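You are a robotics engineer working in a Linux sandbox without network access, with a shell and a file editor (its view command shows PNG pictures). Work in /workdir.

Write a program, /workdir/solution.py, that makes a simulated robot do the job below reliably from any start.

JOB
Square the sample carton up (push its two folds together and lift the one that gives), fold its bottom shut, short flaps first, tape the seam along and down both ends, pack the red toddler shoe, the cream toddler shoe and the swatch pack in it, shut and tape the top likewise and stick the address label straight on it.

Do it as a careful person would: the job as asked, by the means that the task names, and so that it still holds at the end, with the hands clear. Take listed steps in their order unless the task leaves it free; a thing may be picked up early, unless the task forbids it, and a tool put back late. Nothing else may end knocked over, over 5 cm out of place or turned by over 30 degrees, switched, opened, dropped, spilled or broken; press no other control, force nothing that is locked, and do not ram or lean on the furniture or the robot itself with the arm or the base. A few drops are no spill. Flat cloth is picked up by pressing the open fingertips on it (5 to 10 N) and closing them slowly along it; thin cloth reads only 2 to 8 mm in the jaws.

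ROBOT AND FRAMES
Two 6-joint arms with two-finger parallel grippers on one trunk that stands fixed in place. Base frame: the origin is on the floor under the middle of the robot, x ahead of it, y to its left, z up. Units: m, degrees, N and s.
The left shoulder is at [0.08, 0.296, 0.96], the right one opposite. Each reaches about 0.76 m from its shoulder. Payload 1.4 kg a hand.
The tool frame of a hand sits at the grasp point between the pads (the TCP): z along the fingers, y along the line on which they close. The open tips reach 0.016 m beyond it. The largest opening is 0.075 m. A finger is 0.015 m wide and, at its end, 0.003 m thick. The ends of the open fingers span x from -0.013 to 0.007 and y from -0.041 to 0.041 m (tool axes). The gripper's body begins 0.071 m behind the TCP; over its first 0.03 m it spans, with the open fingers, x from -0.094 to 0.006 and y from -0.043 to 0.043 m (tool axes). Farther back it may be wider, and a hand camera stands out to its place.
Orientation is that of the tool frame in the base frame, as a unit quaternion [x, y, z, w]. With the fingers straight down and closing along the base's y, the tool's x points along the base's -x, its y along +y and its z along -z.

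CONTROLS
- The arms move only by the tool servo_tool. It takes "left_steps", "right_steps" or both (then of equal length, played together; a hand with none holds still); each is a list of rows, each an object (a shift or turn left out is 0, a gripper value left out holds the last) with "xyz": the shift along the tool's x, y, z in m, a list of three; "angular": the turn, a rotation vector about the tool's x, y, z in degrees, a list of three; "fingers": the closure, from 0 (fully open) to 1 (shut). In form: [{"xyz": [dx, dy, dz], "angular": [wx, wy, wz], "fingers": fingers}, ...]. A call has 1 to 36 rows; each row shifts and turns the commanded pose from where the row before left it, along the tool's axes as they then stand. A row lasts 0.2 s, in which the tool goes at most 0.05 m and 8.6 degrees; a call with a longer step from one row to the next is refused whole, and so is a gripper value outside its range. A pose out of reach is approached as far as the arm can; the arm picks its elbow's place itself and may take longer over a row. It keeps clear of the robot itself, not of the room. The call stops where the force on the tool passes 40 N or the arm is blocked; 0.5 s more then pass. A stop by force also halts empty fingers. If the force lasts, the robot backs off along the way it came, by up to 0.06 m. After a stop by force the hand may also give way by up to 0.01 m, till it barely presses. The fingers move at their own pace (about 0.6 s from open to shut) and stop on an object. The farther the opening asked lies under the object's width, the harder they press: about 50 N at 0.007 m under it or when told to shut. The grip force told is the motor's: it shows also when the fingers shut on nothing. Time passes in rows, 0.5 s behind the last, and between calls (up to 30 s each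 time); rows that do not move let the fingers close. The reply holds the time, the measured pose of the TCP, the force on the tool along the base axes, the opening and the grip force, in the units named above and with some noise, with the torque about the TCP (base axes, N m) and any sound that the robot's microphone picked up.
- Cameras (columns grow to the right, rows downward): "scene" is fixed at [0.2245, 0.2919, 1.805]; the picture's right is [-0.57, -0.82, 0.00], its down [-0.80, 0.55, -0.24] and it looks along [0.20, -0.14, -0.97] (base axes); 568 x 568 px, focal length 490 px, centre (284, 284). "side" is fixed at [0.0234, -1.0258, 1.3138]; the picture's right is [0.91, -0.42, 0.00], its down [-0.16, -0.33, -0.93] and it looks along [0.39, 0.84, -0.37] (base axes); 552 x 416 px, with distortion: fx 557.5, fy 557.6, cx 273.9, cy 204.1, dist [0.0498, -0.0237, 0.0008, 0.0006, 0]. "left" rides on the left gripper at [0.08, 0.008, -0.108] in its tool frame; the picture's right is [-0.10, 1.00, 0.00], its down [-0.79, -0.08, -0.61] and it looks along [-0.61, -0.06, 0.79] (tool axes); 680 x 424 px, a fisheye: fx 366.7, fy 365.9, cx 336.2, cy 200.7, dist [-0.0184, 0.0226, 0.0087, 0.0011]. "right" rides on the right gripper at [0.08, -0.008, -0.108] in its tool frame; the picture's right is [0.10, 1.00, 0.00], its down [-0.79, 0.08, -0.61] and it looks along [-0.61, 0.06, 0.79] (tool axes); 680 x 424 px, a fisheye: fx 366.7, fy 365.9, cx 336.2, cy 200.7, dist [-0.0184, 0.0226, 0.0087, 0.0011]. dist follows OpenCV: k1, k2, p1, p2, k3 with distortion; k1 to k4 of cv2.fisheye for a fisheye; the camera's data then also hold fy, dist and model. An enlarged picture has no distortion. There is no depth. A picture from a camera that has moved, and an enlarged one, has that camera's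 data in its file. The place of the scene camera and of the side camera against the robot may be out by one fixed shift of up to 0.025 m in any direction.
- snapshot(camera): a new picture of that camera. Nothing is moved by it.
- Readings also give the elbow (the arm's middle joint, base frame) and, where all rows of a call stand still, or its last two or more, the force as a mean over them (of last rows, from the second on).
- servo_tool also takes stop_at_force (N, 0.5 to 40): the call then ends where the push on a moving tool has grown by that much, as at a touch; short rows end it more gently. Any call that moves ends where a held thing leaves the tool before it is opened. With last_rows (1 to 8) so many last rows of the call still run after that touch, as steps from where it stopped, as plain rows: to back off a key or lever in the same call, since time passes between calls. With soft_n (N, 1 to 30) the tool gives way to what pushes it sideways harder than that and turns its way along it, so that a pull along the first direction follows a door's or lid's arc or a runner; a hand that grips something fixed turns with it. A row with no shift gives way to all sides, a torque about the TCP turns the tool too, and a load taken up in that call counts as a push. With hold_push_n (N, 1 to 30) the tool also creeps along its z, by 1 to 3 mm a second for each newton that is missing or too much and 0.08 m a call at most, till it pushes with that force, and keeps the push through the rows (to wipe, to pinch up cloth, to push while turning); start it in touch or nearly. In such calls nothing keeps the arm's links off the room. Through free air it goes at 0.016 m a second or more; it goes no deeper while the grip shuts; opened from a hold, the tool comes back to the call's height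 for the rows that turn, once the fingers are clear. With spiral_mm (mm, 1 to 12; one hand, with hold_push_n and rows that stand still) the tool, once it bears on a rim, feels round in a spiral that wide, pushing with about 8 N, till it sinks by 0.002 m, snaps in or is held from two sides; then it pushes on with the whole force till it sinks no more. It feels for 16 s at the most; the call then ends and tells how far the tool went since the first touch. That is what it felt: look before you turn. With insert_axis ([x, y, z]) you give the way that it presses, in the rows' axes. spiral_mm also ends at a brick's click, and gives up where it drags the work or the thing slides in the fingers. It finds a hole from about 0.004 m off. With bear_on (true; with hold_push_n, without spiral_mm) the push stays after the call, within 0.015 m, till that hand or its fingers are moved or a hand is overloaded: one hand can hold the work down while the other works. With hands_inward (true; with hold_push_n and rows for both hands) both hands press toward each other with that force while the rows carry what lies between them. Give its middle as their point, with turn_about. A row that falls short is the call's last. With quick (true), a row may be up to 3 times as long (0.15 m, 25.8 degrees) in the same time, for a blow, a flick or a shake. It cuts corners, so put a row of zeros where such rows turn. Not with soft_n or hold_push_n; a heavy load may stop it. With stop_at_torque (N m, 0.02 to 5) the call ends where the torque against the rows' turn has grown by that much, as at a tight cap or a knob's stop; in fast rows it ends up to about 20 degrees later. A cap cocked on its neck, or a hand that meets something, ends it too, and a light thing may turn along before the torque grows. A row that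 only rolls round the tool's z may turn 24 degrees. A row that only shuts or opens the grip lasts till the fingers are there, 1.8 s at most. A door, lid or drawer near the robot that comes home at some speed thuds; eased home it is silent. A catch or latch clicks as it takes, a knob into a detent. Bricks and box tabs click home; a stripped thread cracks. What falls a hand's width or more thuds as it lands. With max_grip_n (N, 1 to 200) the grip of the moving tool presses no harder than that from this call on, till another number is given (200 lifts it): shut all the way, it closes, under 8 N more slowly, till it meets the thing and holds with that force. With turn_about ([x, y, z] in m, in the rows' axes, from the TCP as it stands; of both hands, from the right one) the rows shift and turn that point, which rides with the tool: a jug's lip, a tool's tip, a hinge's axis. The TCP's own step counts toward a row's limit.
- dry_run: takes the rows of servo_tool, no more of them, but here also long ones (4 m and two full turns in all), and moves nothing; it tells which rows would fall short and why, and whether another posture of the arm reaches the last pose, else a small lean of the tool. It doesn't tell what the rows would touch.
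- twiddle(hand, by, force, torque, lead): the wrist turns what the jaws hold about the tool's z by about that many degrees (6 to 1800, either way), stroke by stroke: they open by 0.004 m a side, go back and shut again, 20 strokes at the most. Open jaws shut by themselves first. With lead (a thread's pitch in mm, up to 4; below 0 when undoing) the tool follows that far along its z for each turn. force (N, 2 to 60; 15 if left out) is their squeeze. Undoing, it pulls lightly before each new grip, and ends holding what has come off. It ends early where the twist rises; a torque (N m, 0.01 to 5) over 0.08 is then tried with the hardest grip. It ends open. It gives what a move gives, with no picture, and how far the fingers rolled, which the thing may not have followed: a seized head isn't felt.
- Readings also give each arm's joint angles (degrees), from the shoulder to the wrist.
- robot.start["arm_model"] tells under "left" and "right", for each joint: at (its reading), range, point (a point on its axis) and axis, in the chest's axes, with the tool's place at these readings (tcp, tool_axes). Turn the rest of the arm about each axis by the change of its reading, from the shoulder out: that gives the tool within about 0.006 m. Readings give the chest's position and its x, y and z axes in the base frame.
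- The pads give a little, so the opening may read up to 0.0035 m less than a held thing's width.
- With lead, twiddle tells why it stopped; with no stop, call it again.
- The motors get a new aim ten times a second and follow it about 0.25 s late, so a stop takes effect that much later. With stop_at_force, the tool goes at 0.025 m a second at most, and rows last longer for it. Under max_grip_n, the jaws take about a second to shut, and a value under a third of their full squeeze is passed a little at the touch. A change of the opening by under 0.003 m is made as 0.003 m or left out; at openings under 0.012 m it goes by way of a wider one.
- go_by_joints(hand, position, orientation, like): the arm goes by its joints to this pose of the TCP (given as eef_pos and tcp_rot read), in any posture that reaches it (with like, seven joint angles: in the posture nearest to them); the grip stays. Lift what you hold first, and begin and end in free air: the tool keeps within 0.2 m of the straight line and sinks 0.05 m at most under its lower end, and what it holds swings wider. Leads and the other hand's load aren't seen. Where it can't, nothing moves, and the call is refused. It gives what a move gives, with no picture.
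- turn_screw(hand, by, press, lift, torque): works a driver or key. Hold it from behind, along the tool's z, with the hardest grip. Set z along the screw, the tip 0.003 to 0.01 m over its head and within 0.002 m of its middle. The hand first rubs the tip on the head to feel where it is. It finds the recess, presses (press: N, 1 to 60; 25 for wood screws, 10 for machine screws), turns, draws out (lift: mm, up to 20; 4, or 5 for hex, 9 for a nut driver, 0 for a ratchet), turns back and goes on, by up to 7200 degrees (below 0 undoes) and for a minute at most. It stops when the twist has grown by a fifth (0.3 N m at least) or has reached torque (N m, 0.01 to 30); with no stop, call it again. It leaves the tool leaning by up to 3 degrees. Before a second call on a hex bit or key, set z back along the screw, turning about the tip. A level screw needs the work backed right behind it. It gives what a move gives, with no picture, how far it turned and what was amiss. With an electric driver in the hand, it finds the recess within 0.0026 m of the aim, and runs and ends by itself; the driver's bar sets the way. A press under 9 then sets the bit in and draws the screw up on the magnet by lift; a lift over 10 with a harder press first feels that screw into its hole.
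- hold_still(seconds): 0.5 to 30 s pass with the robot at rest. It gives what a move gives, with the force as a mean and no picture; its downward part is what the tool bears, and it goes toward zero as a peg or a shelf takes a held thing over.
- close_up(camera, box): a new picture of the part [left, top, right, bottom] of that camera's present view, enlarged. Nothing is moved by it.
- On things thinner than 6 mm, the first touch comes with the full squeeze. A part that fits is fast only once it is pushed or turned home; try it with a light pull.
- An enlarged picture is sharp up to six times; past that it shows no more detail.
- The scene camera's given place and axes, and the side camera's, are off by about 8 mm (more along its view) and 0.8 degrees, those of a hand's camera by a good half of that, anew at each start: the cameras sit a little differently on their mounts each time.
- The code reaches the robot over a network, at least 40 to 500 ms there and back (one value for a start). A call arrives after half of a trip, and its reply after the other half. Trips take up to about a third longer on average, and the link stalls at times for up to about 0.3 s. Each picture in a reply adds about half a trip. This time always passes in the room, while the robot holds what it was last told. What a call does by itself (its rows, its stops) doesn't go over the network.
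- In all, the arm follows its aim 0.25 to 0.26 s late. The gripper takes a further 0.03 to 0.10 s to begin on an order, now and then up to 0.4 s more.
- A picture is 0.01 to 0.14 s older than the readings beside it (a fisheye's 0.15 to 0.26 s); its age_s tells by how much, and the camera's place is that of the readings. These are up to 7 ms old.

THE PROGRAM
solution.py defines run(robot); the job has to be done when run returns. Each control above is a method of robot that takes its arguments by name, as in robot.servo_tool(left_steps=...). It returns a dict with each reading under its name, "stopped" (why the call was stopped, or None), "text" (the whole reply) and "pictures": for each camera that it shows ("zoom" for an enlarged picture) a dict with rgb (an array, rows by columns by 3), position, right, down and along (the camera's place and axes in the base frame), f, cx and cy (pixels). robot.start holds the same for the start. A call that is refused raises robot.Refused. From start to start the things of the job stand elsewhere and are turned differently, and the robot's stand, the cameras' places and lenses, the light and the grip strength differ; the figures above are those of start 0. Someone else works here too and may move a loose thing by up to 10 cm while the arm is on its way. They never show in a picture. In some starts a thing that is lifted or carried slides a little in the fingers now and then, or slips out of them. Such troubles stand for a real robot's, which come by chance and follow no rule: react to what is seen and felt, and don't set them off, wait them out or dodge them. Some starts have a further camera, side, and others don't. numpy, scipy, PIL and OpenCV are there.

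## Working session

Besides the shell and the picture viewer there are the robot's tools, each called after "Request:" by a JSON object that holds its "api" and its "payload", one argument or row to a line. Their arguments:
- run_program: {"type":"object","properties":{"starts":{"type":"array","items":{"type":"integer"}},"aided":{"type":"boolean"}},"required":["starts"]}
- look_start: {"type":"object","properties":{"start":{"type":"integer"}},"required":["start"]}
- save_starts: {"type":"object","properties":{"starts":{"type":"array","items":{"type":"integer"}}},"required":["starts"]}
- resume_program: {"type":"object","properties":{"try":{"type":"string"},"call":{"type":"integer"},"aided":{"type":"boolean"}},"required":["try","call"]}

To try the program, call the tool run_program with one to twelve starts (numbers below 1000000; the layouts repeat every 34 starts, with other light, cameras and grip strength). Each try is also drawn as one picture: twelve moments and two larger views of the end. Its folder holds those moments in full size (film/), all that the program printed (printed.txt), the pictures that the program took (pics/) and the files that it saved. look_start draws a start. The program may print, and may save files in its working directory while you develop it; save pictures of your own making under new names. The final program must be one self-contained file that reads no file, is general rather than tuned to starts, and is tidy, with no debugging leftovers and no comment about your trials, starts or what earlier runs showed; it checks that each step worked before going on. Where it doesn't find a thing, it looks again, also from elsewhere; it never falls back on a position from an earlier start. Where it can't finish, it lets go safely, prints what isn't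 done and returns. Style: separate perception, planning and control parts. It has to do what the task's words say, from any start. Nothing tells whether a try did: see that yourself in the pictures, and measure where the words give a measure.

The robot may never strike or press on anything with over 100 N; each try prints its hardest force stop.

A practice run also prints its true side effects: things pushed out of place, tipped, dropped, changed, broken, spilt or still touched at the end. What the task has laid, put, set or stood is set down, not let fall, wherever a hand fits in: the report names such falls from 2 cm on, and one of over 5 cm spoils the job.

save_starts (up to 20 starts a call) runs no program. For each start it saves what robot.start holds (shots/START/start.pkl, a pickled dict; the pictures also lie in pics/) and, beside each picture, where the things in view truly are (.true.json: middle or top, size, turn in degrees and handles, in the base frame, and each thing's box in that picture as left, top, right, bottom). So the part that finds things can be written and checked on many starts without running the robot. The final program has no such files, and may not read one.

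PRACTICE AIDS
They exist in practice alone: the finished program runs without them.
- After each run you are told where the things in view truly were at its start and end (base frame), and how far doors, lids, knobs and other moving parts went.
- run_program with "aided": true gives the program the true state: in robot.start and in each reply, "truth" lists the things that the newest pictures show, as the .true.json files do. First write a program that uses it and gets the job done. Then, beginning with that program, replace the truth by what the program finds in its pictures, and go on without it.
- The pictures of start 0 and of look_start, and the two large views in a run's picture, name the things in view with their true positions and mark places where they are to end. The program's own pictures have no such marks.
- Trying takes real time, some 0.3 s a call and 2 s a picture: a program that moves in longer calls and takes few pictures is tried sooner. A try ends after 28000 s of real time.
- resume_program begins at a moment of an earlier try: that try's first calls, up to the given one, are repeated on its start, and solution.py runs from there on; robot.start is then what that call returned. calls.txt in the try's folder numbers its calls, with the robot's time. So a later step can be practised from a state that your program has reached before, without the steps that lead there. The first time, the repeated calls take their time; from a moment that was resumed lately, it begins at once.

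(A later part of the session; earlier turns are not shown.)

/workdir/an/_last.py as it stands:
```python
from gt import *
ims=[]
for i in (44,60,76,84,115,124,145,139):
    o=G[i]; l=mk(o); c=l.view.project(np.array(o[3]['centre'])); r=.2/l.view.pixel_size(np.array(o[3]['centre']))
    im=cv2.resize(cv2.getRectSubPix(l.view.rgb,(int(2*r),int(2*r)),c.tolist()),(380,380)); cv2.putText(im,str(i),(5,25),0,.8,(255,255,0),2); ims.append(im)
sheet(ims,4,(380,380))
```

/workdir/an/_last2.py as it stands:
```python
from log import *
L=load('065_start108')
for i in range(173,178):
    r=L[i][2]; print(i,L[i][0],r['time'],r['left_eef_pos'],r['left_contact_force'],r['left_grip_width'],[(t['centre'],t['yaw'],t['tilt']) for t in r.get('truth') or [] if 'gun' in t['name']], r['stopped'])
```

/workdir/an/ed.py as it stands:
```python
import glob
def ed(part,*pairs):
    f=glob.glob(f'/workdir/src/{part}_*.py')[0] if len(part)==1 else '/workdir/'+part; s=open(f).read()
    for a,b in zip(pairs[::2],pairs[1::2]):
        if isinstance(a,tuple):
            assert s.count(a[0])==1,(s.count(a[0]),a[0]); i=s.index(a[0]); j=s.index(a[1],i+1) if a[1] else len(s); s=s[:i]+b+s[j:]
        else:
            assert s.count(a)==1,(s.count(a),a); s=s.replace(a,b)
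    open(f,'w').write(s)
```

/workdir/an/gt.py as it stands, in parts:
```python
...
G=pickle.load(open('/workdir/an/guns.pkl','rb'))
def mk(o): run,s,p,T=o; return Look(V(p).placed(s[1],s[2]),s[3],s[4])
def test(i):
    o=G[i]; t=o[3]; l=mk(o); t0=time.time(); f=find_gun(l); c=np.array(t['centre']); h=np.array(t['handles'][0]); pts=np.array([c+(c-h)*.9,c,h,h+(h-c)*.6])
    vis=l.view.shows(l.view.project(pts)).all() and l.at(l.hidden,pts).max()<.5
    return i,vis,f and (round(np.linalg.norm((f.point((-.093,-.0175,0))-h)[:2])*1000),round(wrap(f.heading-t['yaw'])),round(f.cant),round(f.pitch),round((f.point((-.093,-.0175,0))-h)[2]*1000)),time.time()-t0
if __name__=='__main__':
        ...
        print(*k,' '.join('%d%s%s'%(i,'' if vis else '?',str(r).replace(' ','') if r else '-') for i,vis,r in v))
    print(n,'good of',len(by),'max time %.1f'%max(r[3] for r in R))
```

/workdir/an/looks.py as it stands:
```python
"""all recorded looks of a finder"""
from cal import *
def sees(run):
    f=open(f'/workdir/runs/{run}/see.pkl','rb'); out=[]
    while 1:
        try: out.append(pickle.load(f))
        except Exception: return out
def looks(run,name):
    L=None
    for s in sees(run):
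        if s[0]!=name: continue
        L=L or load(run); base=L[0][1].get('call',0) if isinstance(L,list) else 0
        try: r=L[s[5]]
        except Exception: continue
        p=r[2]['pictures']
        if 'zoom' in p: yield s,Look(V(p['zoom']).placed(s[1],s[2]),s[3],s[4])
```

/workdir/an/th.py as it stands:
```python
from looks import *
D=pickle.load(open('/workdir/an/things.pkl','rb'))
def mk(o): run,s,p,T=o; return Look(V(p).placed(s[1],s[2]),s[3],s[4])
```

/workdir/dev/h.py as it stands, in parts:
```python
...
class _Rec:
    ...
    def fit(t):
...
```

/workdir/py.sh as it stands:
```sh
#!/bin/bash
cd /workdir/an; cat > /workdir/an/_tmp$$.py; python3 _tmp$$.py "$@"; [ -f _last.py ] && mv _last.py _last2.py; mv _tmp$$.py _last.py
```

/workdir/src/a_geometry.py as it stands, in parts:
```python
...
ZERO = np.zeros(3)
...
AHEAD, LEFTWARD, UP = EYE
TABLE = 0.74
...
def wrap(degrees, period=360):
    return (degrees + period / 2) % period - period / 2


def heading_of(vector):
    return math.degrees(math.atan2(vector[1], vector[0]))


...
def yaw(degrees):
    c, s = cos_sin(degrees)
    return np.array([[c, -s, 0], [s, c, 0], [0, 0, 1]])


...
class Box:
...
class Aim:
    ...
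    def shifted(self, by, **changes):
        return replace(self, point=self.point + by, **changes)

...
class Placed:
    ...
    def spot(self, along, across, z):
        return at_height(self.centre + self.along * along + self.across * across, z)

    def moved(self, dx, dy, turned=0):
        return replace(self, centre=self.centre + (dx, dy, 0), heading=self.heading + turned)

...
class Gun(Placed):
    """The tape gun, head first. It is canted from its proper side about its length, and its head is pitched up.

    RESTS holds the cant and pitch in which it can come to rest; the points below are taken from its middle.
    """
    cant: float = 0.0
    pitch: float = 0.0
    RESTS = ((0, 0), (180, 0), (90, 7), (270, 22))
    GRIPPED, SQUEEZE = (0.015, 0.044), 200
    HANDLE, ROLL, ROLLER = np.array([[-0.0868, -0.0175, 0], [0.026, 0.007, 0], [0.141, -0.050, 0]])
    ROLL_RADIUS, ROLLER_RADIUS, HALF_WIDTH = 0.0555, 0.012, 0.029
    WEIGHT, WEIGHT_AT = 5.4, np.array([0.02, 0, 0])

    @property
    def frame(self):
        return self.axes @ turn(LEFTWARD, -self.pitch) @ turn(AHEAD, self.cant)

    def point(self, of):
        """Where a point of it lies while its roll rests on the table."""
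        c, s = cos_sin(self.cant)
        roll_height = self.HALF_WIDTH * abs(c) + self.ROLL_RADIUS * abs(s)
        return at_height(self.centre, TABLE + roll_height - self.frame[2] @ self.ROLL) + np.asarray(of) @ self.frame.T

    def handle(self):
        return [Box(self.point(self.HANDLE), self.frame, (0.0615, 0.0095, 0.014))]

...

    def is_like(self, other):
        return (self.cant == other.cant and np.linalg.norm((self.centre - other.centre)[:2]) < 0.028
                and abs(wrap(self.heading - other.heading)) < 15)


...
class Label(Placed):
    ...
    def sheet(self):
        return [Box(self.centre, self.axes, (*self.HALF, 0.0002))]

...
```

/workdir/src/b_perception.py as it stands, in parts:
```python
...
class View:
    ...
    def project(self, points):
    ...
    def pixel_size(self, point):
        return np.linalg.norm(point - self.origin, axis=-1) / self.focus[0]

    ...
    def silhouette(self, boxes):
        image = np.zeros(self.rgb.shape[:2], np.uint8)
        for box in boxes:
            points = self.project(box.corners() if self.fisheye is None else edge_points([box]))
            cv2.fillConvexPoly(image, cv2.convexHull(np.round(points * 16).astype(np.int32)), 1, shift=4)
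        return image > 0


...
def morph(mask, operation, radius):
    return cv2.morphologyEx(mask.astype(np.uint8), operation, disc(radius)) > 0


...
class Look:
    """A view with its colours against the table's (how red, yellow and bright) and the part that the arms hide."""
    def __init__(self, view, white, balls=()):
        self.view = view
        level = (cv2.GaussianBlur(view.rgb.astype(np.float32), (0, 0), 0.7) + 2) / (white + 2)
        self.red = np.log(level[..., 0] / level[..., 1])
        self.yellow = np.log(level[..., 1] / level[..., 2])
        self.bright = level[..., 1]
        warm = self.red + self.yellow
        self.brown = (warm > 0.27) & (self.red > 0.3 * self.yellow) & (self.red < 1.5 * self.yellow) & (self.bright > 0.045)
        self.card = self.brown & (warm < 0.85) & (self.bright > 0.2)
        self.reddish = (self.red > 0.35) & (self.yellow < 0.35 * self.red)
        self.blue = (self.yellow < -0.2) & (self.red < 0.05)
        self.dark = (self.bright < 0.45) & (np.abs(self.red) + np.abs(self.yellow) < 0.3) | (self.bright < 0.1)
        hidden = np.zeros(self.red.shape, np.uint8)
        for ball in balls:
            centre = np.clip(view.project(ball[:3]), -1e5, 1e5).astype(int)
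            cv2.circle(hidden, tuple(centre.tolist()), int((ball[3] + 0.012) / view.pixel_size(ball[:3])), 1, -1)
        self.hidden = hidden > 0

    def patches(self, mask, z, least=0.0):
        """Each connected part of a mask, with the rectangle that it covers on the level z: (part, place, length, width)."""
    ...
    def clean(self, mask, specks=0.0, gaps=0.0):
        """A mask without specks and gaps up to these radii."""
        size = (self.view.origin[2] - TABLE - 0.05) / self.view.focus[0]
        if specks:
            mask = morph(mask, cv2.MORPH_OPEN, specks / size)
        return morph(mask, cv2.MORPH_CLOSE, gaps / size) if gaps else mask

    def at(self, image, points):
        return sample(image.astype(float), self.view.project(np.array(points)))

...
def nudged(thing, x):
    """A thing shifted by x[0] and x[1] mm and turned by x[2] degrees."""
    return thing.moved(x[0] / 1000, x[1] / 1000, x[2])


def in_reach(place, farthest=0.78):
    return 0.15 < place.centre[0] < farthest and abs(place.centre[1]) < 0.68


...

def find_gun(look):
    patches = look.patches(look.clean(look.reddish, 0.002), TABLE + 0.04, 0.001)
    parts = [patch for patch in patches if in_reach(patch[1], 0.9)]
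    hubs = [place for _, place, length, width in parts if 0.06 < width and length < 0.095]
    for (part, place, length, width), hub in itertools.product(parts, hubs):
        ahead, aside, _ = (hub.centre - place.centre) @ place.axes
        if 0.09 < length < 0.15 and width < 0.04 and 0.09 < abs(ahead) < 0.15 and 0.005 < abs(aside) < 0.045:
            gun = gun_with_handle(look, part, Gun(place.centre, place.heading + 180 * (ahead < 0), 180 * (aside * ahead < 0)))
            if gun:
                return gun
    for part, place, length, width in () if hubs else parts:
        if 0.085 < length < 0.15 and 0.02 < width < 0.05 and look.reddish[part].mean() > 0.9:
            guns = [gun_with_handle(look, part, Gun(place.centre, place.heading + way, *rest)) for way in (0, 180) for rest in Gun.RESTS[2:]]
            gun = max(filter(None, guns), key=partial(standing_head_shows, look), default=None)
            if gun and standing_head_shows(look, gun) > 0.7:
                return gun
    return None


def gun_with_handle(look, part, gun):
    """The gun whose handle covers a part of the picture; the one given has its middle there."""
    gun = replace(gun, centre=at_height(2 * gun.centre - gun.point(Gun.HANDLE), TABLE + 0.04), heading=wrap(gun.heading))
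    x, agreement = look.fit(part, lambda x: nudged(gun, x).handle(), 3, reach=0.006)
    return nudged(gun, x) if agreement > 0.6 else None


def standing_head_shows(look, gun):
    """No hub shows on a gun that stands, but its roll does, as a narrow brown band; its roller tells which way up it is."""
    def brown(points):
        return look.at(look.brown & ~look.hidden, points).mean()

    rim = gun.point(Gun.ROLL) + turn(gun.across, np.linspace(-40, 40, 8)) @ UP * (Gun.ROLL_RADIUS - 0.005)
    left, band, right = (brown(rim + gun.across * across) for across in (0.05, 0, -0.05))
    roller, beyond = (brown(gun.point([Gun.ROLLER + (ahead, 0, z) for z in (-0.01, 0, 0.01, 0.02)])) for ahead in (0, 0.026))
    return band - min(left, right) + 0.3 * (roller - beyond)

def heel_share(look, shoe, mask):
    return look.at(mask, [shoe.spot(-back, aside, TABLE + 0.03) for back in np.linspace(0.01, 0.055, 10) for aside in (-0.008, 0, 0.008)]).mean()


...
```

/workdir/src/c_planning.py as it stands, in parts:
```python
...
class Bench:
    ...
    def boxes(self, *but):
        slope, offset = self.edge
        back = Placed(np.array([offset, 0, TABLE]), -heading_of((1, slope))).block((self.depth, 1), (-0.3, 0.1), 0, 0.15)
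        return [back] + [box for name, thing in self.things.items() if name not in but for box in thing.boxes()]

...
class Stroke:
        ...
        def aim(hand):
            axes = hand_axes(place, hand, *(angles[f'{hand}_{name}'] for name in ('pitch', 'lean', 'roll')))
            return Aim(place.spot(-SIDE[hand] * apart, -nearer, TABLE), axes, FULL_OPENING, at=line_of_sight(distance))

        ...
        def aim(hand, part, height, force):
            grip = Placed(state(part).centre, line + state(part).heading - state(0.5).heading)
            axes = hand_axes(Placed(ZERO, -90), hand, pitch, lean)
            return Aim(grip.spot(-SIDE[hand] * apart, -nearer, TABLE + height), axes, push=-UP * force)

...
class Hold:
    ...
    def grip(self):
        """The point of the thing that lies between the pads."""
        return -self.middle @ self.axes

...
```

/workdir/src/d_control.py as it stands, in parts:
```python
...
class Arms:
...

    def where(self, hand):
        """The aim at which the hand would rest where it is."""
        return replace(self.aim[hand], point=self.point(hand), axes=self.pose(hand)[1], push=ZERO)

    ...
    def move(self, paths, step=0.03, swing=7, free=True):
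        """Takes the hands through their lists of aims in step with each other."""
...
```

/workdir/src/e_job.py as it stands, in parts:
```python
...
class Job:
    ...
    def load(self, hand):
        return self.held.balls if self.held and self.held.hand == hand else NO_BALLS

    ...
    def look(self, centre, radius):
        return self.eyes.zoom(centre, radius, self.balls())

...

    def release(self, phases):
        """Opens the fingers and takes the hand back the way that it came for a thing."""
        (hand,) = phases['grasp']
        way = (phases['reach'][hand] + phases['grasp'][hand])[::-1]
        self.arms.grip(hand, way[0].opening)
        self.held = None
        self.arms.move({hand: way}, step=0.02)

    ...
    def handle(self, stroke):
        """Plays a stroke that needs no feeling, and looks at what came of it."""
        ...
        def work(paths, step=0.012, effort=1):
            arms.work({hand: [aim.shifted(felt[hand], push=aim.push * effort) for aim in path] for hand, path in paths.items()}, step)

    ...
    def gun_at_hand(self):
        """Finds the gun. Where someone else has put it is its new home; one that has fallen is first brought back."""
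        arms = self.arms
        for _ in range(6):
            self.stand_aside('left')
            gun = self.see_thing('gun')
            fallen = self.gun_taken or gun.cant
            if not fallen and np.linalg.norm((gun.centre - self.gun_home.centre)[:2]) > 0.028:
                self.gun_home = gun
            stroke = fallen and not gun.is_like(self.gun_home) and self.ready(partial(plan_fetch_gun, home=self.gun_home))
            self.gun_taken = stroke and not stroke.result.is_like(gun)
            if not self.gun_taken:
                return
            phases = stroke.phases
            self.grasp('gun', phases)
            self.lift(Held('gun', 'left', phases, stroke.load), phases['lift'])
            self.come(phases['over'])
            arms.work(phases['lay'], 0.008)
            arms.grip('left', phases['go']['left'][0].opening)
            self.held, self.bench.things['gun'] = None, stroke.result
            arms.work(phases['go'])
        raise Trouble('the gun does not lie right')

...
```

View /workdir/pics/a.png

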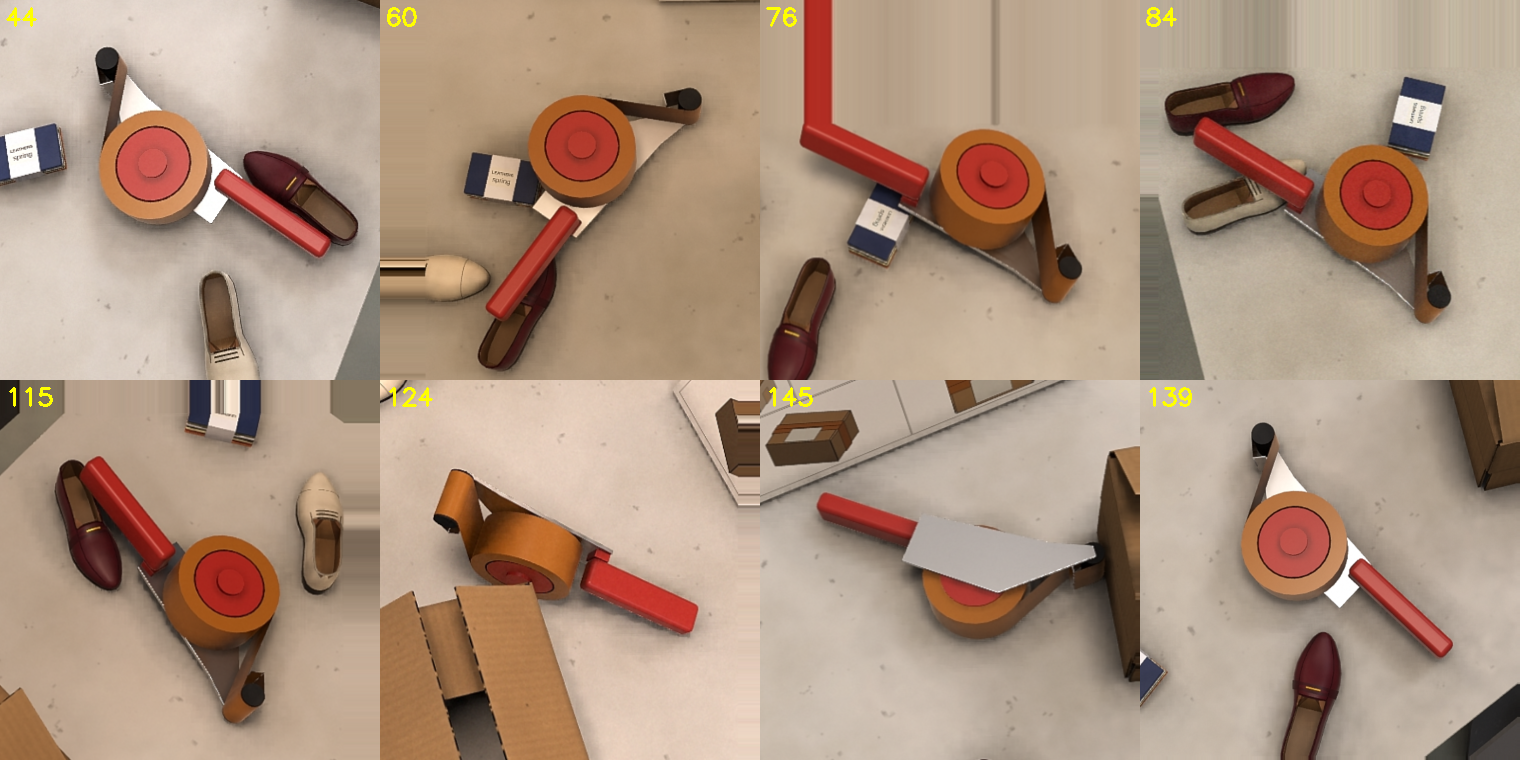

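```bash
cd /workdir && ./py.sh <<'E'
from th import *
import gt
A=[];B=[];C=[]
for o in D:
    run,s,p,T=o
    if s[0] in('gun','red shoe') and s[7]:
        l=mk(o); R=l.bright*np.exp(l.red); d=s[7][1]
        th=(Gun if s[0]=='gun' else Shoe)(d['centre'],d['heading']); m=l.view.silhouette(th.handle() if s[0]=='gun' else th.boxes())&l.clean(l.reddish,.002); m=morph(m,cv2.MORPH_ERODE,2)
        if m.sum()>20:(A if s[0]=='gun' else B).append(np.percentile(R[m],(5,25,50,75,95)))
for n,X in (('gun',A),('shoe',B)): print(n,len(X)); print(np.percentile(X,(0,10,50,90,100),axis=0).round(2))
# force before release
import glob
def one(run):
    L=load(run); o=[]
    R=[(i,e) for i,e in enumerate(L) if 'left_grip_width' in e[2]]
    for (i,a),(j,b) in zip(R,R[1:]):
        a,b=a[2],b[2]
        if a['left_gripper_force']>10 and a['left_grip_width']>.015 and b['left_grip_width']>a['left_grip_width']+.004:
            o.append((a['left_grip_width'],*a['left_contact_force'],*(np.array(b['left_eef_pos'])-a['left_eef_pos'])*1000))
    return o
from multiprocessing import Pool
X=np.array(sum(Pool(2).map(one,[d.split('/')[-2] for d in sorted(glob.glob('/workdir/runs/06[45]_start*/see.pkl'))]),[]))
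for n,m in (('gun',X[:,0]<.026),('other',X[:,0]>.026)): print(n,m.sum()); print(np.percentile(X[m][:,1:],(0,3,25,50,75,97,100),axis=0).round(1))
E
```

```text
gun 105
[[0.41 0.49 0.67 0.7  0.72]
 [0.47 0.65 0.77 0.8  0.82]
 [0.61 0.74 0.84 0.87 0.88]
 [0.69 0.87 0.92 0.93 0.95]
 [0.79 0.91 0.96 0.99 1.  ]]
shoe 79
[[0.14 0.21 0.26 0.3  0.33]
 [0.22 0.27 0.32 0.35 0.39]
 [0.25 0.31 0.36 0.4  0.42]
 [0.3  0.35 0.38 0.42 0.46]
 [0.33 0.37 0.4  0.44 0.5 ]]
gun 110
[[ -5.   -3.5  -5.6 -24.7  -6.3 -25.3]
 [ -3.4  -2.1  -2.8 -23.2  -1.4 -19. ]
 [ -1.7  -1.    1.6  -3.8  -0.3  -6.3]
 [ -0.7  -0.5   4.   -1.1   0.5  -1.6]
 [  0.1   0.4   6.6   0.5   1.8   1.2]
 [  2.4   1.8  15.8  13.6   9.8  14.4]
 [  4.    2.6  20.   16.   12.5  16.2]]
other 35
[[ -5.   -0.4  -0.2 -46.3  -2.5 -13.6]
 [ -4.6  -0.2   0.1  -4.7  -2.5 -12.5]
 [ -1.8   1.2   1.6   0.1  -1.1  -6.6]
 [ -0.7   2.1   2.4   0.6  -0.8  -1.1]
 [  0.1   3.    5.    0.9   0.1  -0. ]
 [  0.5   6.2  10.    1.3   1.9   2. ]
 [  0.7   7.8  15.9   1.9  33.3  50.3]]
```

```bash
cd /workdir && ./py.sh <<'E'
from ed import ed
ed('a',('''    def handle(self):
        return [Box(self.point(self.HANDLE)''','    def is_like'),'''    def part(self, middle, half):
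        return [Box(self.point(middle), self.frame, half)]

    def wheel(self, middle, radius, half_width):
        centre, frame = self.point(middle), self.frame
        return [Box(centre, frame @ yaw(angle), (radius, 0.41 * radius, half_width)) for angle in (0, 45, 90, 135)]

    def handle(self):
        return self.part(self.HANDLE, (0.0615, 0.0095, 0.014))

    def boxes(self):
        head = self.part((0.117, -0.0315, 0), (0.037, 0.0315, self.HALF_WIDTH))
        return self.handle() + self.wheel(self.ROLL, self.ROLL_RADIUS, self.HALF_WIDTH) + head

''')
ed('b',('def find_gun(look):','def heel_share'),'''def find_gun(look):
    """The handle is a bar of a brighter red than the shoe's; the head beside it tells which way round and which way up the gun lies."""
    scarlet = look.clean(look.reddish & (look.bright * np.exp(look.red) > 0.52), 0.002)
    red = look.clean(look.reddish & morph(scarlet, cv2.MORPH_DILATE, 0.003 / look.pixel), 0.002)
    for part, place, length, width in look.patches(red, TABLE + 0.035, 0.001):
        if 0.075 < length < 0.155 and width < 0.055 and in_reach(place, 0.9):
            guns = [Gun(place.spot(-way * length / 2, 0, TABLE), heading_of(way * place.along), *rest) for way in (1, -1) for rest in Gun.RESTS]
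            gun = max((gun.moved(*(gun.centre - gun.point(Gun.TAIL))[:2]) for gun in guns), key=partial(head_likeness, look))
            x, agreement = look.fit(part, lambda x: nudged(gun, x).handle(), 3, reach=0.006)
            gun = nudged(gun, x) if agreement > 0.5 else gun
            if head_likeness(look, gun) > 0.55:
                return gun
    return None


def head_likeness(look, gun):
    """How well the picture agrees with the gun's head: a grey plate, a brown roll with a red hub, a roller, and nothing brown round it."""
    plain, facing = ~look.brown & ~look.reddish, np.sign(gun.frame[:, 2] @ (look.view.origin - gun.point(gun.ROLL)))
    plate = (gun.part((0.005, -0.008, -0.028), (0.05, 0.024, 0.001)) + gun.part((0.08, -0.033, -0.028), (0.035, 0.011, 0.001)), plain)
    parts = [(gun.wheel(gun.ROLL, 0.07, 0.042), plain), (gun.wheel(gun.ROLL, 0.052, 0.024), look.brown),
             (gun.wheel(gun.ROLL + UP * 0.025 * facing, 0.036, 0.001), look.reddish),
             (gun.wheel(gun.ROLLER, Gun.ROLLER_RADIUS, 0.025), look.brown | look.dark)]
    parts.insert(1 if facing > 0 else 4, plate)
    free, shares, weights = ~look.hidden, [0], [1]
    for boxes, colour in parts[::-1]:
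        shown = look.view.silhouette(boxes) & free
        free = free & ~shown
        if shown.any():
            shares.append(colour[shown].mean())
            weights.append(min(math.sqrt(shown.sum()) * look.pixel * 1000, 40) * (0.5 if colour is plain else 1))
    return np.average(shares, weights=weights) * (sum(weights) > 75)


''',
'''        size = (self.view.origin[2] - TABLE - 0.05) / self.view.focus[0]
        if specks:
            mask = morph(mask, cv2.MORPH_OPEN, specks / size)
        return morph(mask, cv2.MORPH_CLOSE, gaps / size) if gaps else mask''','''        if specks:
            mask = morph(mask, cv2.MORPH_OPEN, specks / self.pixel)
        return morph(mask, cv2.MORPH_CLOSE, gaps / self.pixel) if gaps else mask''',
'''        self.view = view
        level =''','''        self.view = view
        self.pixel = (view.origin[2] - TABLE - 0.05) / view.focus[0]
        level =''')
ed('a','HANDLE, ROLL, ROLLER = np.array([[-0.0868, -0.0175, 0],','TAIL, HANDLE, ROLL, ROLLER = np.array([[-0.15, -0.0175, 0], [-0.0868, -0.0175, 0],')
ed('d','''    def where(self, hand):''','''    def relieve(self, hand):
        """Raises a hand until it no longer presses on what it has set down, so that it does not lunge when it opens."""
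        for _ in range(5):
            if self.reading[hand + '_contact_force'][2] > 6.5:
                self.work({hand: [self.aim[hand].shifted(UP * 0.006)]})

    def where(self, hand):''')
ed('e','''        self.arms.grip(hand, way[0].opening)
        self.held = None
        self.arms.move({hand: way}, step=0.02)''','''        self.open_hand(hand, way[0].opening)
        self.arms.move({hand: way[1:]}, step=0.02)''',
'''    def release(self, phases):''','''    def open_hand(self, hand, opening):
        self.arms.relieve(hand)
        self.arms.grip(hand, opening)
        self.held = None

    def release(self, phases):''',
'''            arms.grip('left', phases['go']['left'][0].opening)
            self.held, self.bench.things['gun'] = None, stroke.result
            arms.work(phases['go'])''','''            self.open_hand('left', phases['go']['left'][0].opening)
            self.bench.things['gun'] = stroke.result
            arms.work({'left': phases['go']['left'][1:]})''')
ed('an/gt.py',"*1000)),time.time()-t0","*1000),round(float(head_likeness(l,f)),2)),time.time()-t0","r[0]<9","r[0]<13","print(n,'good","print(np.percentile([r[2][5] for r in R if r[2]],(0,5,20,50)),n,'good")
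E
cd an; python3 gt.py; cat > gt2.py <<'E'
from th import *
def t(o):
    run,s,p,T=o
    l=mk(o); f=find_gun(l); old=s[7]; tr=s[8]
    if s[0]!='gun':
        if f and not(.1<f.centre[1]<.26 and abs(f.heading-8)<15 and f.cant==0): return run,s[5],'odd',pl(f),f.cant,head_likeness(l,f)
        return None
    if (f is None)!=(old is None): return run,s[5],'new',f and (pl(f),f.cant),'old',old and (old[0],old[1]['centre'].round(3),round(old[1]['heading']))
    if f and f.cant: return run,'diff',pl(f),f.cant
    return [*(f.centre-old[1]['centre'])[:2]*1000,f.heading-old[1]['heading'],head_likeness(l,f)] if f else None
from multiprocessing import Pool
R=Pool(2).map(t,D); print(np.percentile([r for r in R if isinstance(r,list)],(0,5,50,95,100),axis=0).round(2))
for r in [r for r in R if isinstance(r,tuple)][:15]: print(r)
E
python3 gt2.py
```

```text
65:105 (0.481, 0.226, 0.784) -38.0 7 0.79 59(11,-2,0,0,-21,0.74) 60(11,-2,0,0,-21,0.74) 61(10,-2,0,0,-21,0.68) 62?(13,-2,0,0,-21,0.73) 63(10,-2,0,0,-21,0.71) 64?(12,-1,0,0,-21,0.77)
65:106 (0.741, 0.336, 0.786) -72.0 16 0.807 76(27,-5,0,0,-38,0.64) 77?-
65:107 (0.469, 0.286, 0.779) -46.0 10 0.792 83?(11,-4,0,0,-23,0.74) 84(7,-4,0,0,-23,0.66) 85(7,-3,0,0,-23,0.69) 86?(11,-3,0,0,-23,0.73) 87(7,-3,0,0,-23,0.66)
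65:107 (0.504, 0.33, 0.779) -27.0 17 0.77 97?(13,1,0,0,-1,0.76)
65:108 (0.413, 0.293, 0.78) -9.0 10 0.793 114(16,-2,0,0,-24,0.73) 115(16,-2,0,0,-24,0.64) 116(16,-3,0,0,-24,0.64) 117(17,-2,0,0,-24,0.63) 118(17,-3,0,0,-24,0.63)
65:109 (0.529, 0.073, 0.789) 148.0 90 0.772 122?- 123- 124- 125- 126- 127-
65:110 (0.638, 0.27, 0.769) -157.0 0 0.769 135?(15,2,0,0,0,0.62) 136?(16,1,0,0,0,0.64)
65:110 (0.578, 0.108, 0.767) -148.0 176 0.761 143?(9,1,180,0,8,0.64) 144(10,1,180,0,8,0.62) 145(10,1,180,0,8,0.62) 146(10,1,180,0,8,0.63)
65:111 (0.492, 0.304, 0.786) -29.0 15 0.783 161(8,-1,0,0,-14,0.58)
[0.58 0.63 0.68 0.73] 98 good of 107 max time 0.1
[[-3.24 -6.07 -1.65  0.56]
 [-1.14 -1.39 -0.37  0.67]
 [-0.   -0.    0.    0.74]
 [ 1.03  0.19  0.31  0.77]
 [ 2.33  0.5   0.61  0.78]]
('051_start93', 32, 'odd', '(0.50 0.09 -6)', 0, np.float64(0.6138932692469871))
('051_start93', 32, 'odd', '(0.50 0.09 -6)', 0, np.float64(0.6138932692469871))
('051_start93', 32, 'odd', '(0.50 0.09 -6)', 0, np.float64(0.6138932692469871))
('055_start93', 232, 'odd', '(0.51 0.08 -10)', 0, np.float64(0.6849049981832663))
('055_start93', 290, 'odd', '(0.51 0.08 -9)', 0, np.float64(0.6099116130248325))
('060_start86', 512, 'new', ('(0.51 0.05 9)', 90), 'old', None)
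('060_start86', 514, 'new', ('(0.51 0.05 9)', 90), 'old', None)
('060_start86', 516, 'new', ('(0.51 0.05 9)', 90), 'old', None)
('060_start89', 31, 'odd', '(0.44 0.26 18)', 0, np.float64(0.7089862167869092))
('060_start89', 34, 'odd', '(0.44 0.26 18)', 0, np.float64(0.7050314575064197))
('060_start89', 31, 'odd', '(0.44 0.26 18)', 0, np.float64(0.7089862167869092))
('060_start96', 30, 'odd', '(0.44 0.27 16)', 0, np.float64(0.7548806543035048))
('060_start96', 33, 'odd', '(0.44 0.27 16)', 0, np.float64(0.7582098058221713))
('060_start96', 30, 'odd', '(0.44 0.27 16)', 0, np.float64(0.7548806543035048))
('060_start96', 303, 'odd', '(0.44 0.26 14)', 0, np.float64(0.6579851205596252))
```

```bash
cd /workdir && ./py.sh <<'E'
from gt import *
av=np.average
log=[]
def av2(a,weights): log.append((np.round(a[1:],2),np.round(weights[1:]))); return av(a,weights=weights)
M.np.average=av2
hl=M.head_likeness; fit=Look.fit
def hl2(l,g):
    v=hl(l,g); out.append('%d/%d:%.2f'%(g.heading,g.cant,v)); return v
def fit2(*a,**k):
    r=fit(*a,**k); out.append('fit %s %.2f'%(r[0].round(),r[1])); return r
M.head_likeness=hl2; Look.fit=fit2
ims=[]
for i in (44,60,76,115,124,145,161,8):
    out=[]; l=mk(G[i]); f=M.find_gun(l); print(i,' '.join(out),log[-1])
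    f=f or Gun(np.array(G[i][3]['centre']),G[i][3]['yaw'],270,22)
    im=l.view.rgb.copy()
    for b in (f.wheel(f.ROLL,.052,.024),f.handle(),f.wheel(f.ROLLER,.012,.025),f.part((0.005, -0.008, -0.028), (0.05, 0.024, 0.001))):
        cv2.drawContours(im,cv2.findContours(l.view.silhouette(b).astype(np.uint8),0,1)[0],-1,(0,255,0),1)
    c=l.view.project(f.centre); r=.17/l.view.pixel_size(f.centre); ims.append(cv2.resize(cv2.getRectSubPix(im,(int(2*r),int(2*r)),c.tolist()),(380,380)))
sheet(ims[-4:],4,(380,380))
E
```

```text
44 166/0:0.24 166/180:0.34 166/90:0.20 166/270:0.28 -13/0:0.65 -13/180:0.18 -13/90:0.42 -13/270:0.50 fit [2. 1. 1. 2.] 1.00 -13/0:0.71 (array([0.9 , 0.78, 0.51, 0.6 , 0.81]), array([29., 40., 40., 20., 20.]))
60 140/0:0.27 140/180:0.34 140/90:0.25 140/270:0.27 -39/0:0.66 -39/180:0.15 -39/90:0.32 -39/270:0.24 fit [ 5. -1. -0.  2.] 0.90 -39/0:0.74 (array([0.9 , 0.77, 0.58, 0.74, 0.79]), array([28., 40., 40., 20., 20.]))
76 103/0:0.23 103/180:0.00 103/90:0.43 103/270:0.22 -76/0:0.53 -76/180:0.17 -76/90:0.41 -76/270:0.34 fit [ 5. -8. -1.  5.] 1.00 -76/0:0.64 (array([0.87, 0.6 , 0.58, 0.47, 0.68]), array([30., 40., 40., 20., 20.]))
115 167/0:0.20 167/180:0.37 167/90:0.28 167/270:0.26 -12/0:0.57 -12/180:0.17 -12/90:0.37 -12/270:0.34 fit [6. 3. 1. 2.] 0.78 -11/0:0.64 (array([0.89, 0.62, 0.52, 0.46, 0.75]), array([30., 40., 40., 20., 20.]))
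124 137/0:0.44 137/180:0.33 137/90:0.47 137/270:0.35 -42/0:0.23 -42/180:0.31 -42/90:0.24 -42/270:0.36 fit [-4. -2.  5.  1.] 0.99 142/90:0.43 (array([0.25, 0.65, 0.  , 0.57, 0.6 ]), array([20., 33., 27., 40., 20.]))
145 32/0:0.24 32/180:0.28 32/90:0.31 32/270:0.24 -147/0:0.19 -147/180:0.62 -147/90:0.34 -147/270:0.24 fit [ 14.  -6.   7. -11.] 0.00 -147/180:0.62 (array([0.96, 0.66, 0.43, 0.54, 0.8 ]), array([20., 29., 39., 40., 20.]))
161 150/0:0.25 150/180:0.00 150/90:0.43 150/270:0.23 -29/0:0.61 -29/180:0.17 -29/90:0.28 -29/270:0.20 fit [-2.  3. -0. -2.] 0.78 -30/0:0.58 (array([0.75, 0.68, 0.27, 0.75, 0.62]), array([29., 40., 40., 20., 20.]))
8 8/0:0.27 8/180:0.26 8/90:0.77 8/270:0.52 -171/0:0.19 -171/180:0.30 -171/90:0.23 -171/270:0.37 fit [ 5. -3.  0.  2.] 1.00 9/90:0.80 (array([0.99, 0.94, 0.43, 0.82, 0.79]), array([20., 35., 24., 40., 20.]))
```

View /workdir/pics/a.png

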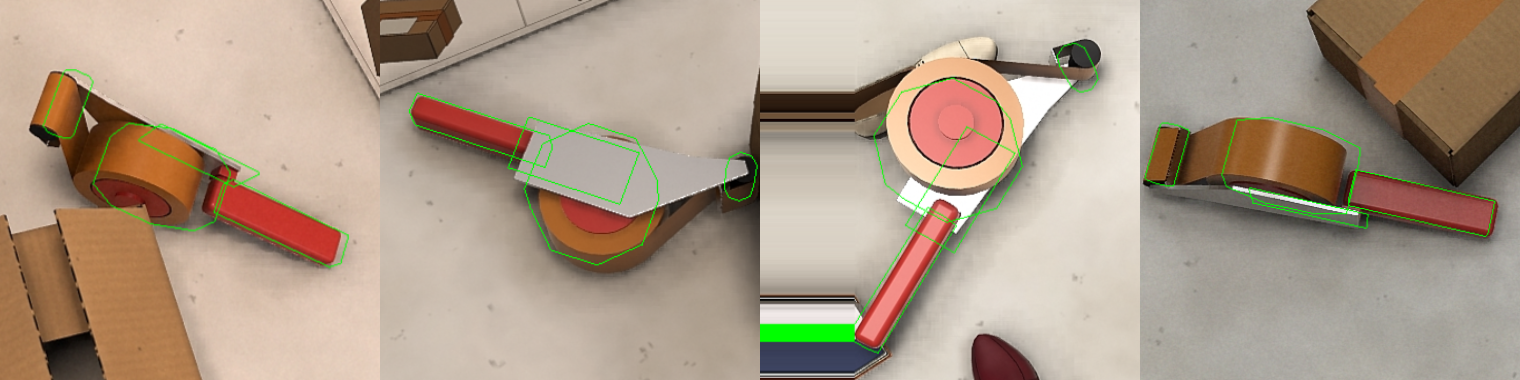

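```bash
cd /workdir && ./py.sh <<'E'
from gt import *
X=[]
for i in range(0,160,4):
    if G[i][3]['tilt']: continue
    l=mk(G[i]); f=find_gun(l)
    if not f: continue
    for part,p,a,b in l.patches(l.clean(l.reddish,.002),TABLE+.054,.002):
        if b>.06 and a<.09: X.append([*((p.centre-f.point(ZERO))@f.frame)[:2],b])
print(np.median(X,0).round(4),np.std(X,0).round(4))
from ed import ed
ed('b','''            guns = [Gun(place.spot(-way * length / 2, 0, TABLE), heading_of(way * place.along), *rest) for way in (1, -1) for rest in Gun.RESTS]
''','''            bars = [place.moved(0, 0, way + skew) for way in (0, 180) for skew in (0, -8, 8)]
            guns = [Gun(bar.spot(-length / 2, 0, TABLE), wrap(bar.heading), *rest) for bar in bars for rest in Gun.RESTS]
''',
'''            gun = nudged(gun, x) if agreement > 0.5 else gun
            if head_likeness(look, gun) > 0.55:
''','''            gun = nudged(gun, x) if agreement > 0.6 else gun
            if head_likeness(look, gun) > (0.6 if agreement > 0.6 else 0.7) and (agreement > 0.6 or gun.cant):
''',
'(gun.wheel(gun.ROLL, 0.052, 0.024), look.brown)','(gun.wheel(gun.ROLL, 0.05, 0.024), ~plain)',
'gun.part((0.005, -0.008, -0.028), (0.05, 0.024, 0.001)) + gun.part((0.08, -0.033, -0.028), (0.035, 0.011, 0.001))','gun.part((0.005, -0.005, -0.028), (0.05, 0.027, 0.001)) + gun.part((0.075, -0.025, -0.028), (0.03, 0.016, 0.001))')
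E
cd an; python3 gt.py; sed -i "s/.1<f.centre\[1\]<.26 and abs(f.heading-8)<15/.07<f.centre[1]<.29 and abs(f.heading-8)<25/" gt2.py; python3 gt2.py
```

```text
[0.037  0.01   0.0726] [0.0025 0.0017 0.0006]
65:105 (0.481, 0.226, 0.784) -38.0 7 0.79 59(11,-2,0,0,-21,0.79) 60(11,-2,0,0,-21,0.78) 61(10,-2,0,0,-21,0.74) 62?(13,-2,0,0,-21,0.78) 63(10,-2,0,0,-21,0.76) 64?(13,-2,0,0,-21,0.79)
65:106 (0.741, 0.336, 0.786) -72.0 16 0.807 76- 77?(34,-14,270,22,-33,0.6)
65:107 (0.469, 0.286, 0.779) -46.0 10 0.792 83?(11,-4,0,0,-23,0.77) 84(15,-12,270,22,-18,0.69) 85(15,-11,270,22,-18,0.69) 86?(11,-3,0,0,-23,0.77) 87(16,-12,270,22,-18,0.69)
65:107 (0.504, 0.33, 0.779) -27.0 17 0.77 97?(13,1,0,0,-1,0.8)
65:108 (0.413, 0.293, 0.78) -9.0 10 0.793 114(16,-2,0,0,-24,0.77) 115(16,-2,0,0,-24,0.69) 116(16,-3,0,0,-24,0.69) 117(17,-2,0,0,-24,0.68) 118(17,-3,0,0,-24,0.68)
65:110 (0.638, 0.27, 0.769) -157.0 0 0.769 135?(10,-3,270,22,5,0.67) 136?(16,1,0,0,0,0.72)
65:110 (0.578, 0.108, 0.767) -148.0 176 0.761 143?(9,1,180,0,8,0.72) 144- 145- 146-
65:111 (0.492, 0.304, 0.786) -29.0 15 0.783 161(8,-1,0,0,-14,0.65)
[0.6  0.68 0.72 0.77] 99 good of 107 max time 0.2
[[-3.24 -6.07 -1.65  0.63]
 [-1.18 -1.4  -0.38  0.71]
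 [-0.   -0.    0.    0.77]
 [ 1.03  0.19  0.31  0.8 ]
 [ 2.33  0.5   0.61  0.82]]
('051_start72', 284, 'odd', '(0.58 0.20 8)', 270, np.float64(0.7000670194176277))
('055_start70', 326, 'odd', '(0.49 0.13 12)', 270, np.float64(0.6349404636409856))
('059_start81', 29, 'new', None, 'old', ('Gun', array([0.418, 0.231, 0.78 ]), 12))
('059_start84', 282, 'odd', '(0.43 0.15 15)', 270, np.float64(0.7142041335536574))
('060_start86', 512, 'new', ('(0.51 0.05 9)', 90), 'old', None)
('060_start86', 514, 'new', ('(0.51 0.05 9)', 90), 'old', None)
('060_start86', 516, 'new', ('(0.51 0.05 9)', 90), 'old', None)
('060_start91', 295, 'odd', '(0.48 0.14 11)', 270, np.float64(0.7803714030966294))
('060_start94', 365, 'odd', '(0.45 0.11 3)', 270, np.float64(0.6523747710827343))
```

```bash
cd /workdir && ./py.sh <<'E'
from ed import ed
ed('a','[0.026, 0.007, 0]','[0.036, 0.007, 0]')
ed('b','(gun.wheel(gun.ROLL, 0.05, 0.024), ~plain)','(gun.wheel(gun.ROLL, 0.05, 0.024), look.brown)',
'gun.ROLL + UP * 0.025 * facing, 0.036','gun.ROLL + UP * 0.025 * facing, 0.035',
'''            if head_likeness(look, gun) > (0.6 if agreement > 0.6 else 0.7) and (agreement > 0.6 or gun.cant):
''','''            if head_likeness(look, gun) > 0.55 and (agreement > 0.6 or gun.cant == 180):
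''',
'and width < 0.055 and in_reach(place, 0.9):','and width < 0.055 and in_reach(place, 0.9) and look.shows_whole(part):',
'''    def at(self, image, points):''','''    def shows_whole(self, part):
        return not np.pad(self.hidden[2:-2, 2:-2], 2, constant_values=True)[part].any()

    def at(self, image, points):''')
E
cd an; python3 gt.py; python3 gt2.py
```

```text
65:105 (0.481, 0.226, 0.784) -38.0 7 0.79 59(11,-2,0,0,-21,0.87) 60(11,-2,0,0,-21,0.87) 61(10,-2,0,0,-21,0.84) 62?- 63(10,-2,0,0,-21,0.85) 64?-
65:106 (0.741, 0.336, 0.786) -72.0 16 0.807 76- 77?(26,-4,0,0,-38,0.67)
65:107 (0.469, 0.286, 0.779) -46.0 10 0.792 83?- 84(16,-12,270,22,-22,0.59) 85(7,-3,0,0,-23,0.81) 86?- 87(7,-3,0,0,-23,0.78)
65:108 (0.413, 0.293, 0.78) -9.0 10 0.793 114- 115(16,-2,0,0,-24,0.77) 116(16,-3,0,0,-24,0.77) 117(17,-2,0,0,-24,0.76) 118(17,-3,0,0,-24,0.76)
65:110 (0.578, 0.108, 0.767) -148.0 176 0.761 143?- 144(10,1,180,0,8,0.72) 145(10,1,180,0,8,0.72) 146(10,1,180,0,8,0.73)
65:111 (0.492, 0.304, 0.786) -29.0 15 0.783 161-
[0.59 0.76 0.81 0.85] 101 good of 107 max time 0.1
[[-3.24 -6.07 -1.65  0.7 ]
 [-1.26 -1.42 -0.39  0.78]
 [-0.   -0.    0.    0.87]
 [ 1.03  0.18  0.26  0.89]
 [ 2.33  0.5   0.61  0.9 ]]
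('055_start74', 28, 'new', None, 'old', ('Gun', array([0.408, 0.153, 0.78 ]), 9))
('057_start78', 29, 'new', None, 'old', ('Gun', array([0.416, 0.104, 0.78 ]), 4))
('060_start86', 512, 'new', ('(0.51 0.05 9)', 90), 'old', None)
('060_start86', 514, 'new', ('(0.51 0.05 9)', 90), 'old', None)
('060_start86', 516, 'new', ('(0.51 0.05 9)', 90), 'old', None)
('062_start103', 31, 'new', None, 'old', ('Gun', array([0.442, 0.107, 0.78 ]), 4))
```

```bash
cd /workdir && ./py.sh <<'E'
from ed import ed
ed('a','TAIL, HANDLE, ROLL, ROLLER = np.array([[-0.15, -0.0175, 0], [-0.0868, -0.0175, 0],','HANDLE, ROLL, ROLLER = np.array([[-0.0868, -0.0175, 0],')
ed('b',' and look.shows_whole(part):',':',
'''    def shows_whole(self, part):
        return not np.pad(self.hidden[2:-2, 2:-2], 2, constant_values=True)[part].any()

''','',
('            bars = [place.moved(0, 0, way + skew)','            x, agreement = look.fit(part, lambda x: nudged(gun'),'''            gun = max(guns_with_handle(place, length), key=partial(head_likeness, look))
''',
'head_likeness(look, gun) > 0.55 and','head_likeness(look, gun) > 0.6 and',
'def head_likeness(look, gun):','''def guns_with_handle(place, length):
    """Guns in all their rests, whose handles have one end in common with this bar."""
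    for way, skew, end, rest in itertools.product((0, 180), (0, -8, 8), (1, -1), Gun.RESTS):
        bar = place.moved(0, 0, way + skew)
        gun = Gun(bar.spot(end * length / 2, 0, TABLE), wrap(bar.heading), *rest)
        yield gun.moved(*(gun.centre - gun.point(Gun.HANDLE + AHEAD * end * 0.063))[:2])


def head_likeness(look, gun):''')
E
cd an; python3 gt.py | grep -v '^65:10[58]'; python3 gt2.py
```

```text
64:106 (0.803, 0.347, 0.789) -107.0 90 0.772 32?(13,2,270,22,-2,0.64)
65:106 (0.741, 0.336, 0.786) -72.0 16 0.807 76(27,-5,0,0,-38,0.76) 77?(26,-4,0,0,-38,0.67)
65:107 (0.469, 0.286, 0.779) -46.0 10 0.792 83?(11,-4,0,0,-23,0.83) 84(7,-4,0,0,-23,0.78) 85(7,-3,0,0,-23,0.81) 86?(11,-3,0,0,-23,0.86) 87(7,-3,0,0,-23,0.78)
65:107 (0.504, 0.33, 0.779) -27.0 17 0.77 97?(13,1,0,0,-1,0.76)
65:110 (0.638, 0.27, 0.769) -157.0 0 0.769 135?(15,2,0,0,0,0.76) 136?(15,1,0,0,0,0.77)
65:110 (0.578, 0.108, 0.767) -148.0 176 0.761 143?(9,1,180,0,8,0.72) 144(10,1,180,0,8,0.72) 145(10,1,180,0,8,0.72) 146(10,1,180,0,8,0.73)
65:111 (0.492, 0.304, 0.786) -29.0 15 0.783 161(8,-1,0,0,-14,0.68)
[0.64  0.733 0.81  0.85 ] 98 good of 107 max time 0.2
[[-3.35 -5.93 -1.87  0.7 ]
 [-1.13 -1.7  -0.42  0.78]
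 [-0.   -0.   -0.    0.87]
 [ 0.97  0.17  0.26  0.89]
 [ 2.73  0.4   0.47  0.9 ]]
('060_start86', 512, 'new', ('(0.51 0.05 9)', 90), 'old', None)
('060_start86', 514, 'new', ('(0.51 0.05 9)', 90), 'old', None)
('060_start86', 516, 'new', ('(0.51 0.05 9)', 90), 'old', None)
```

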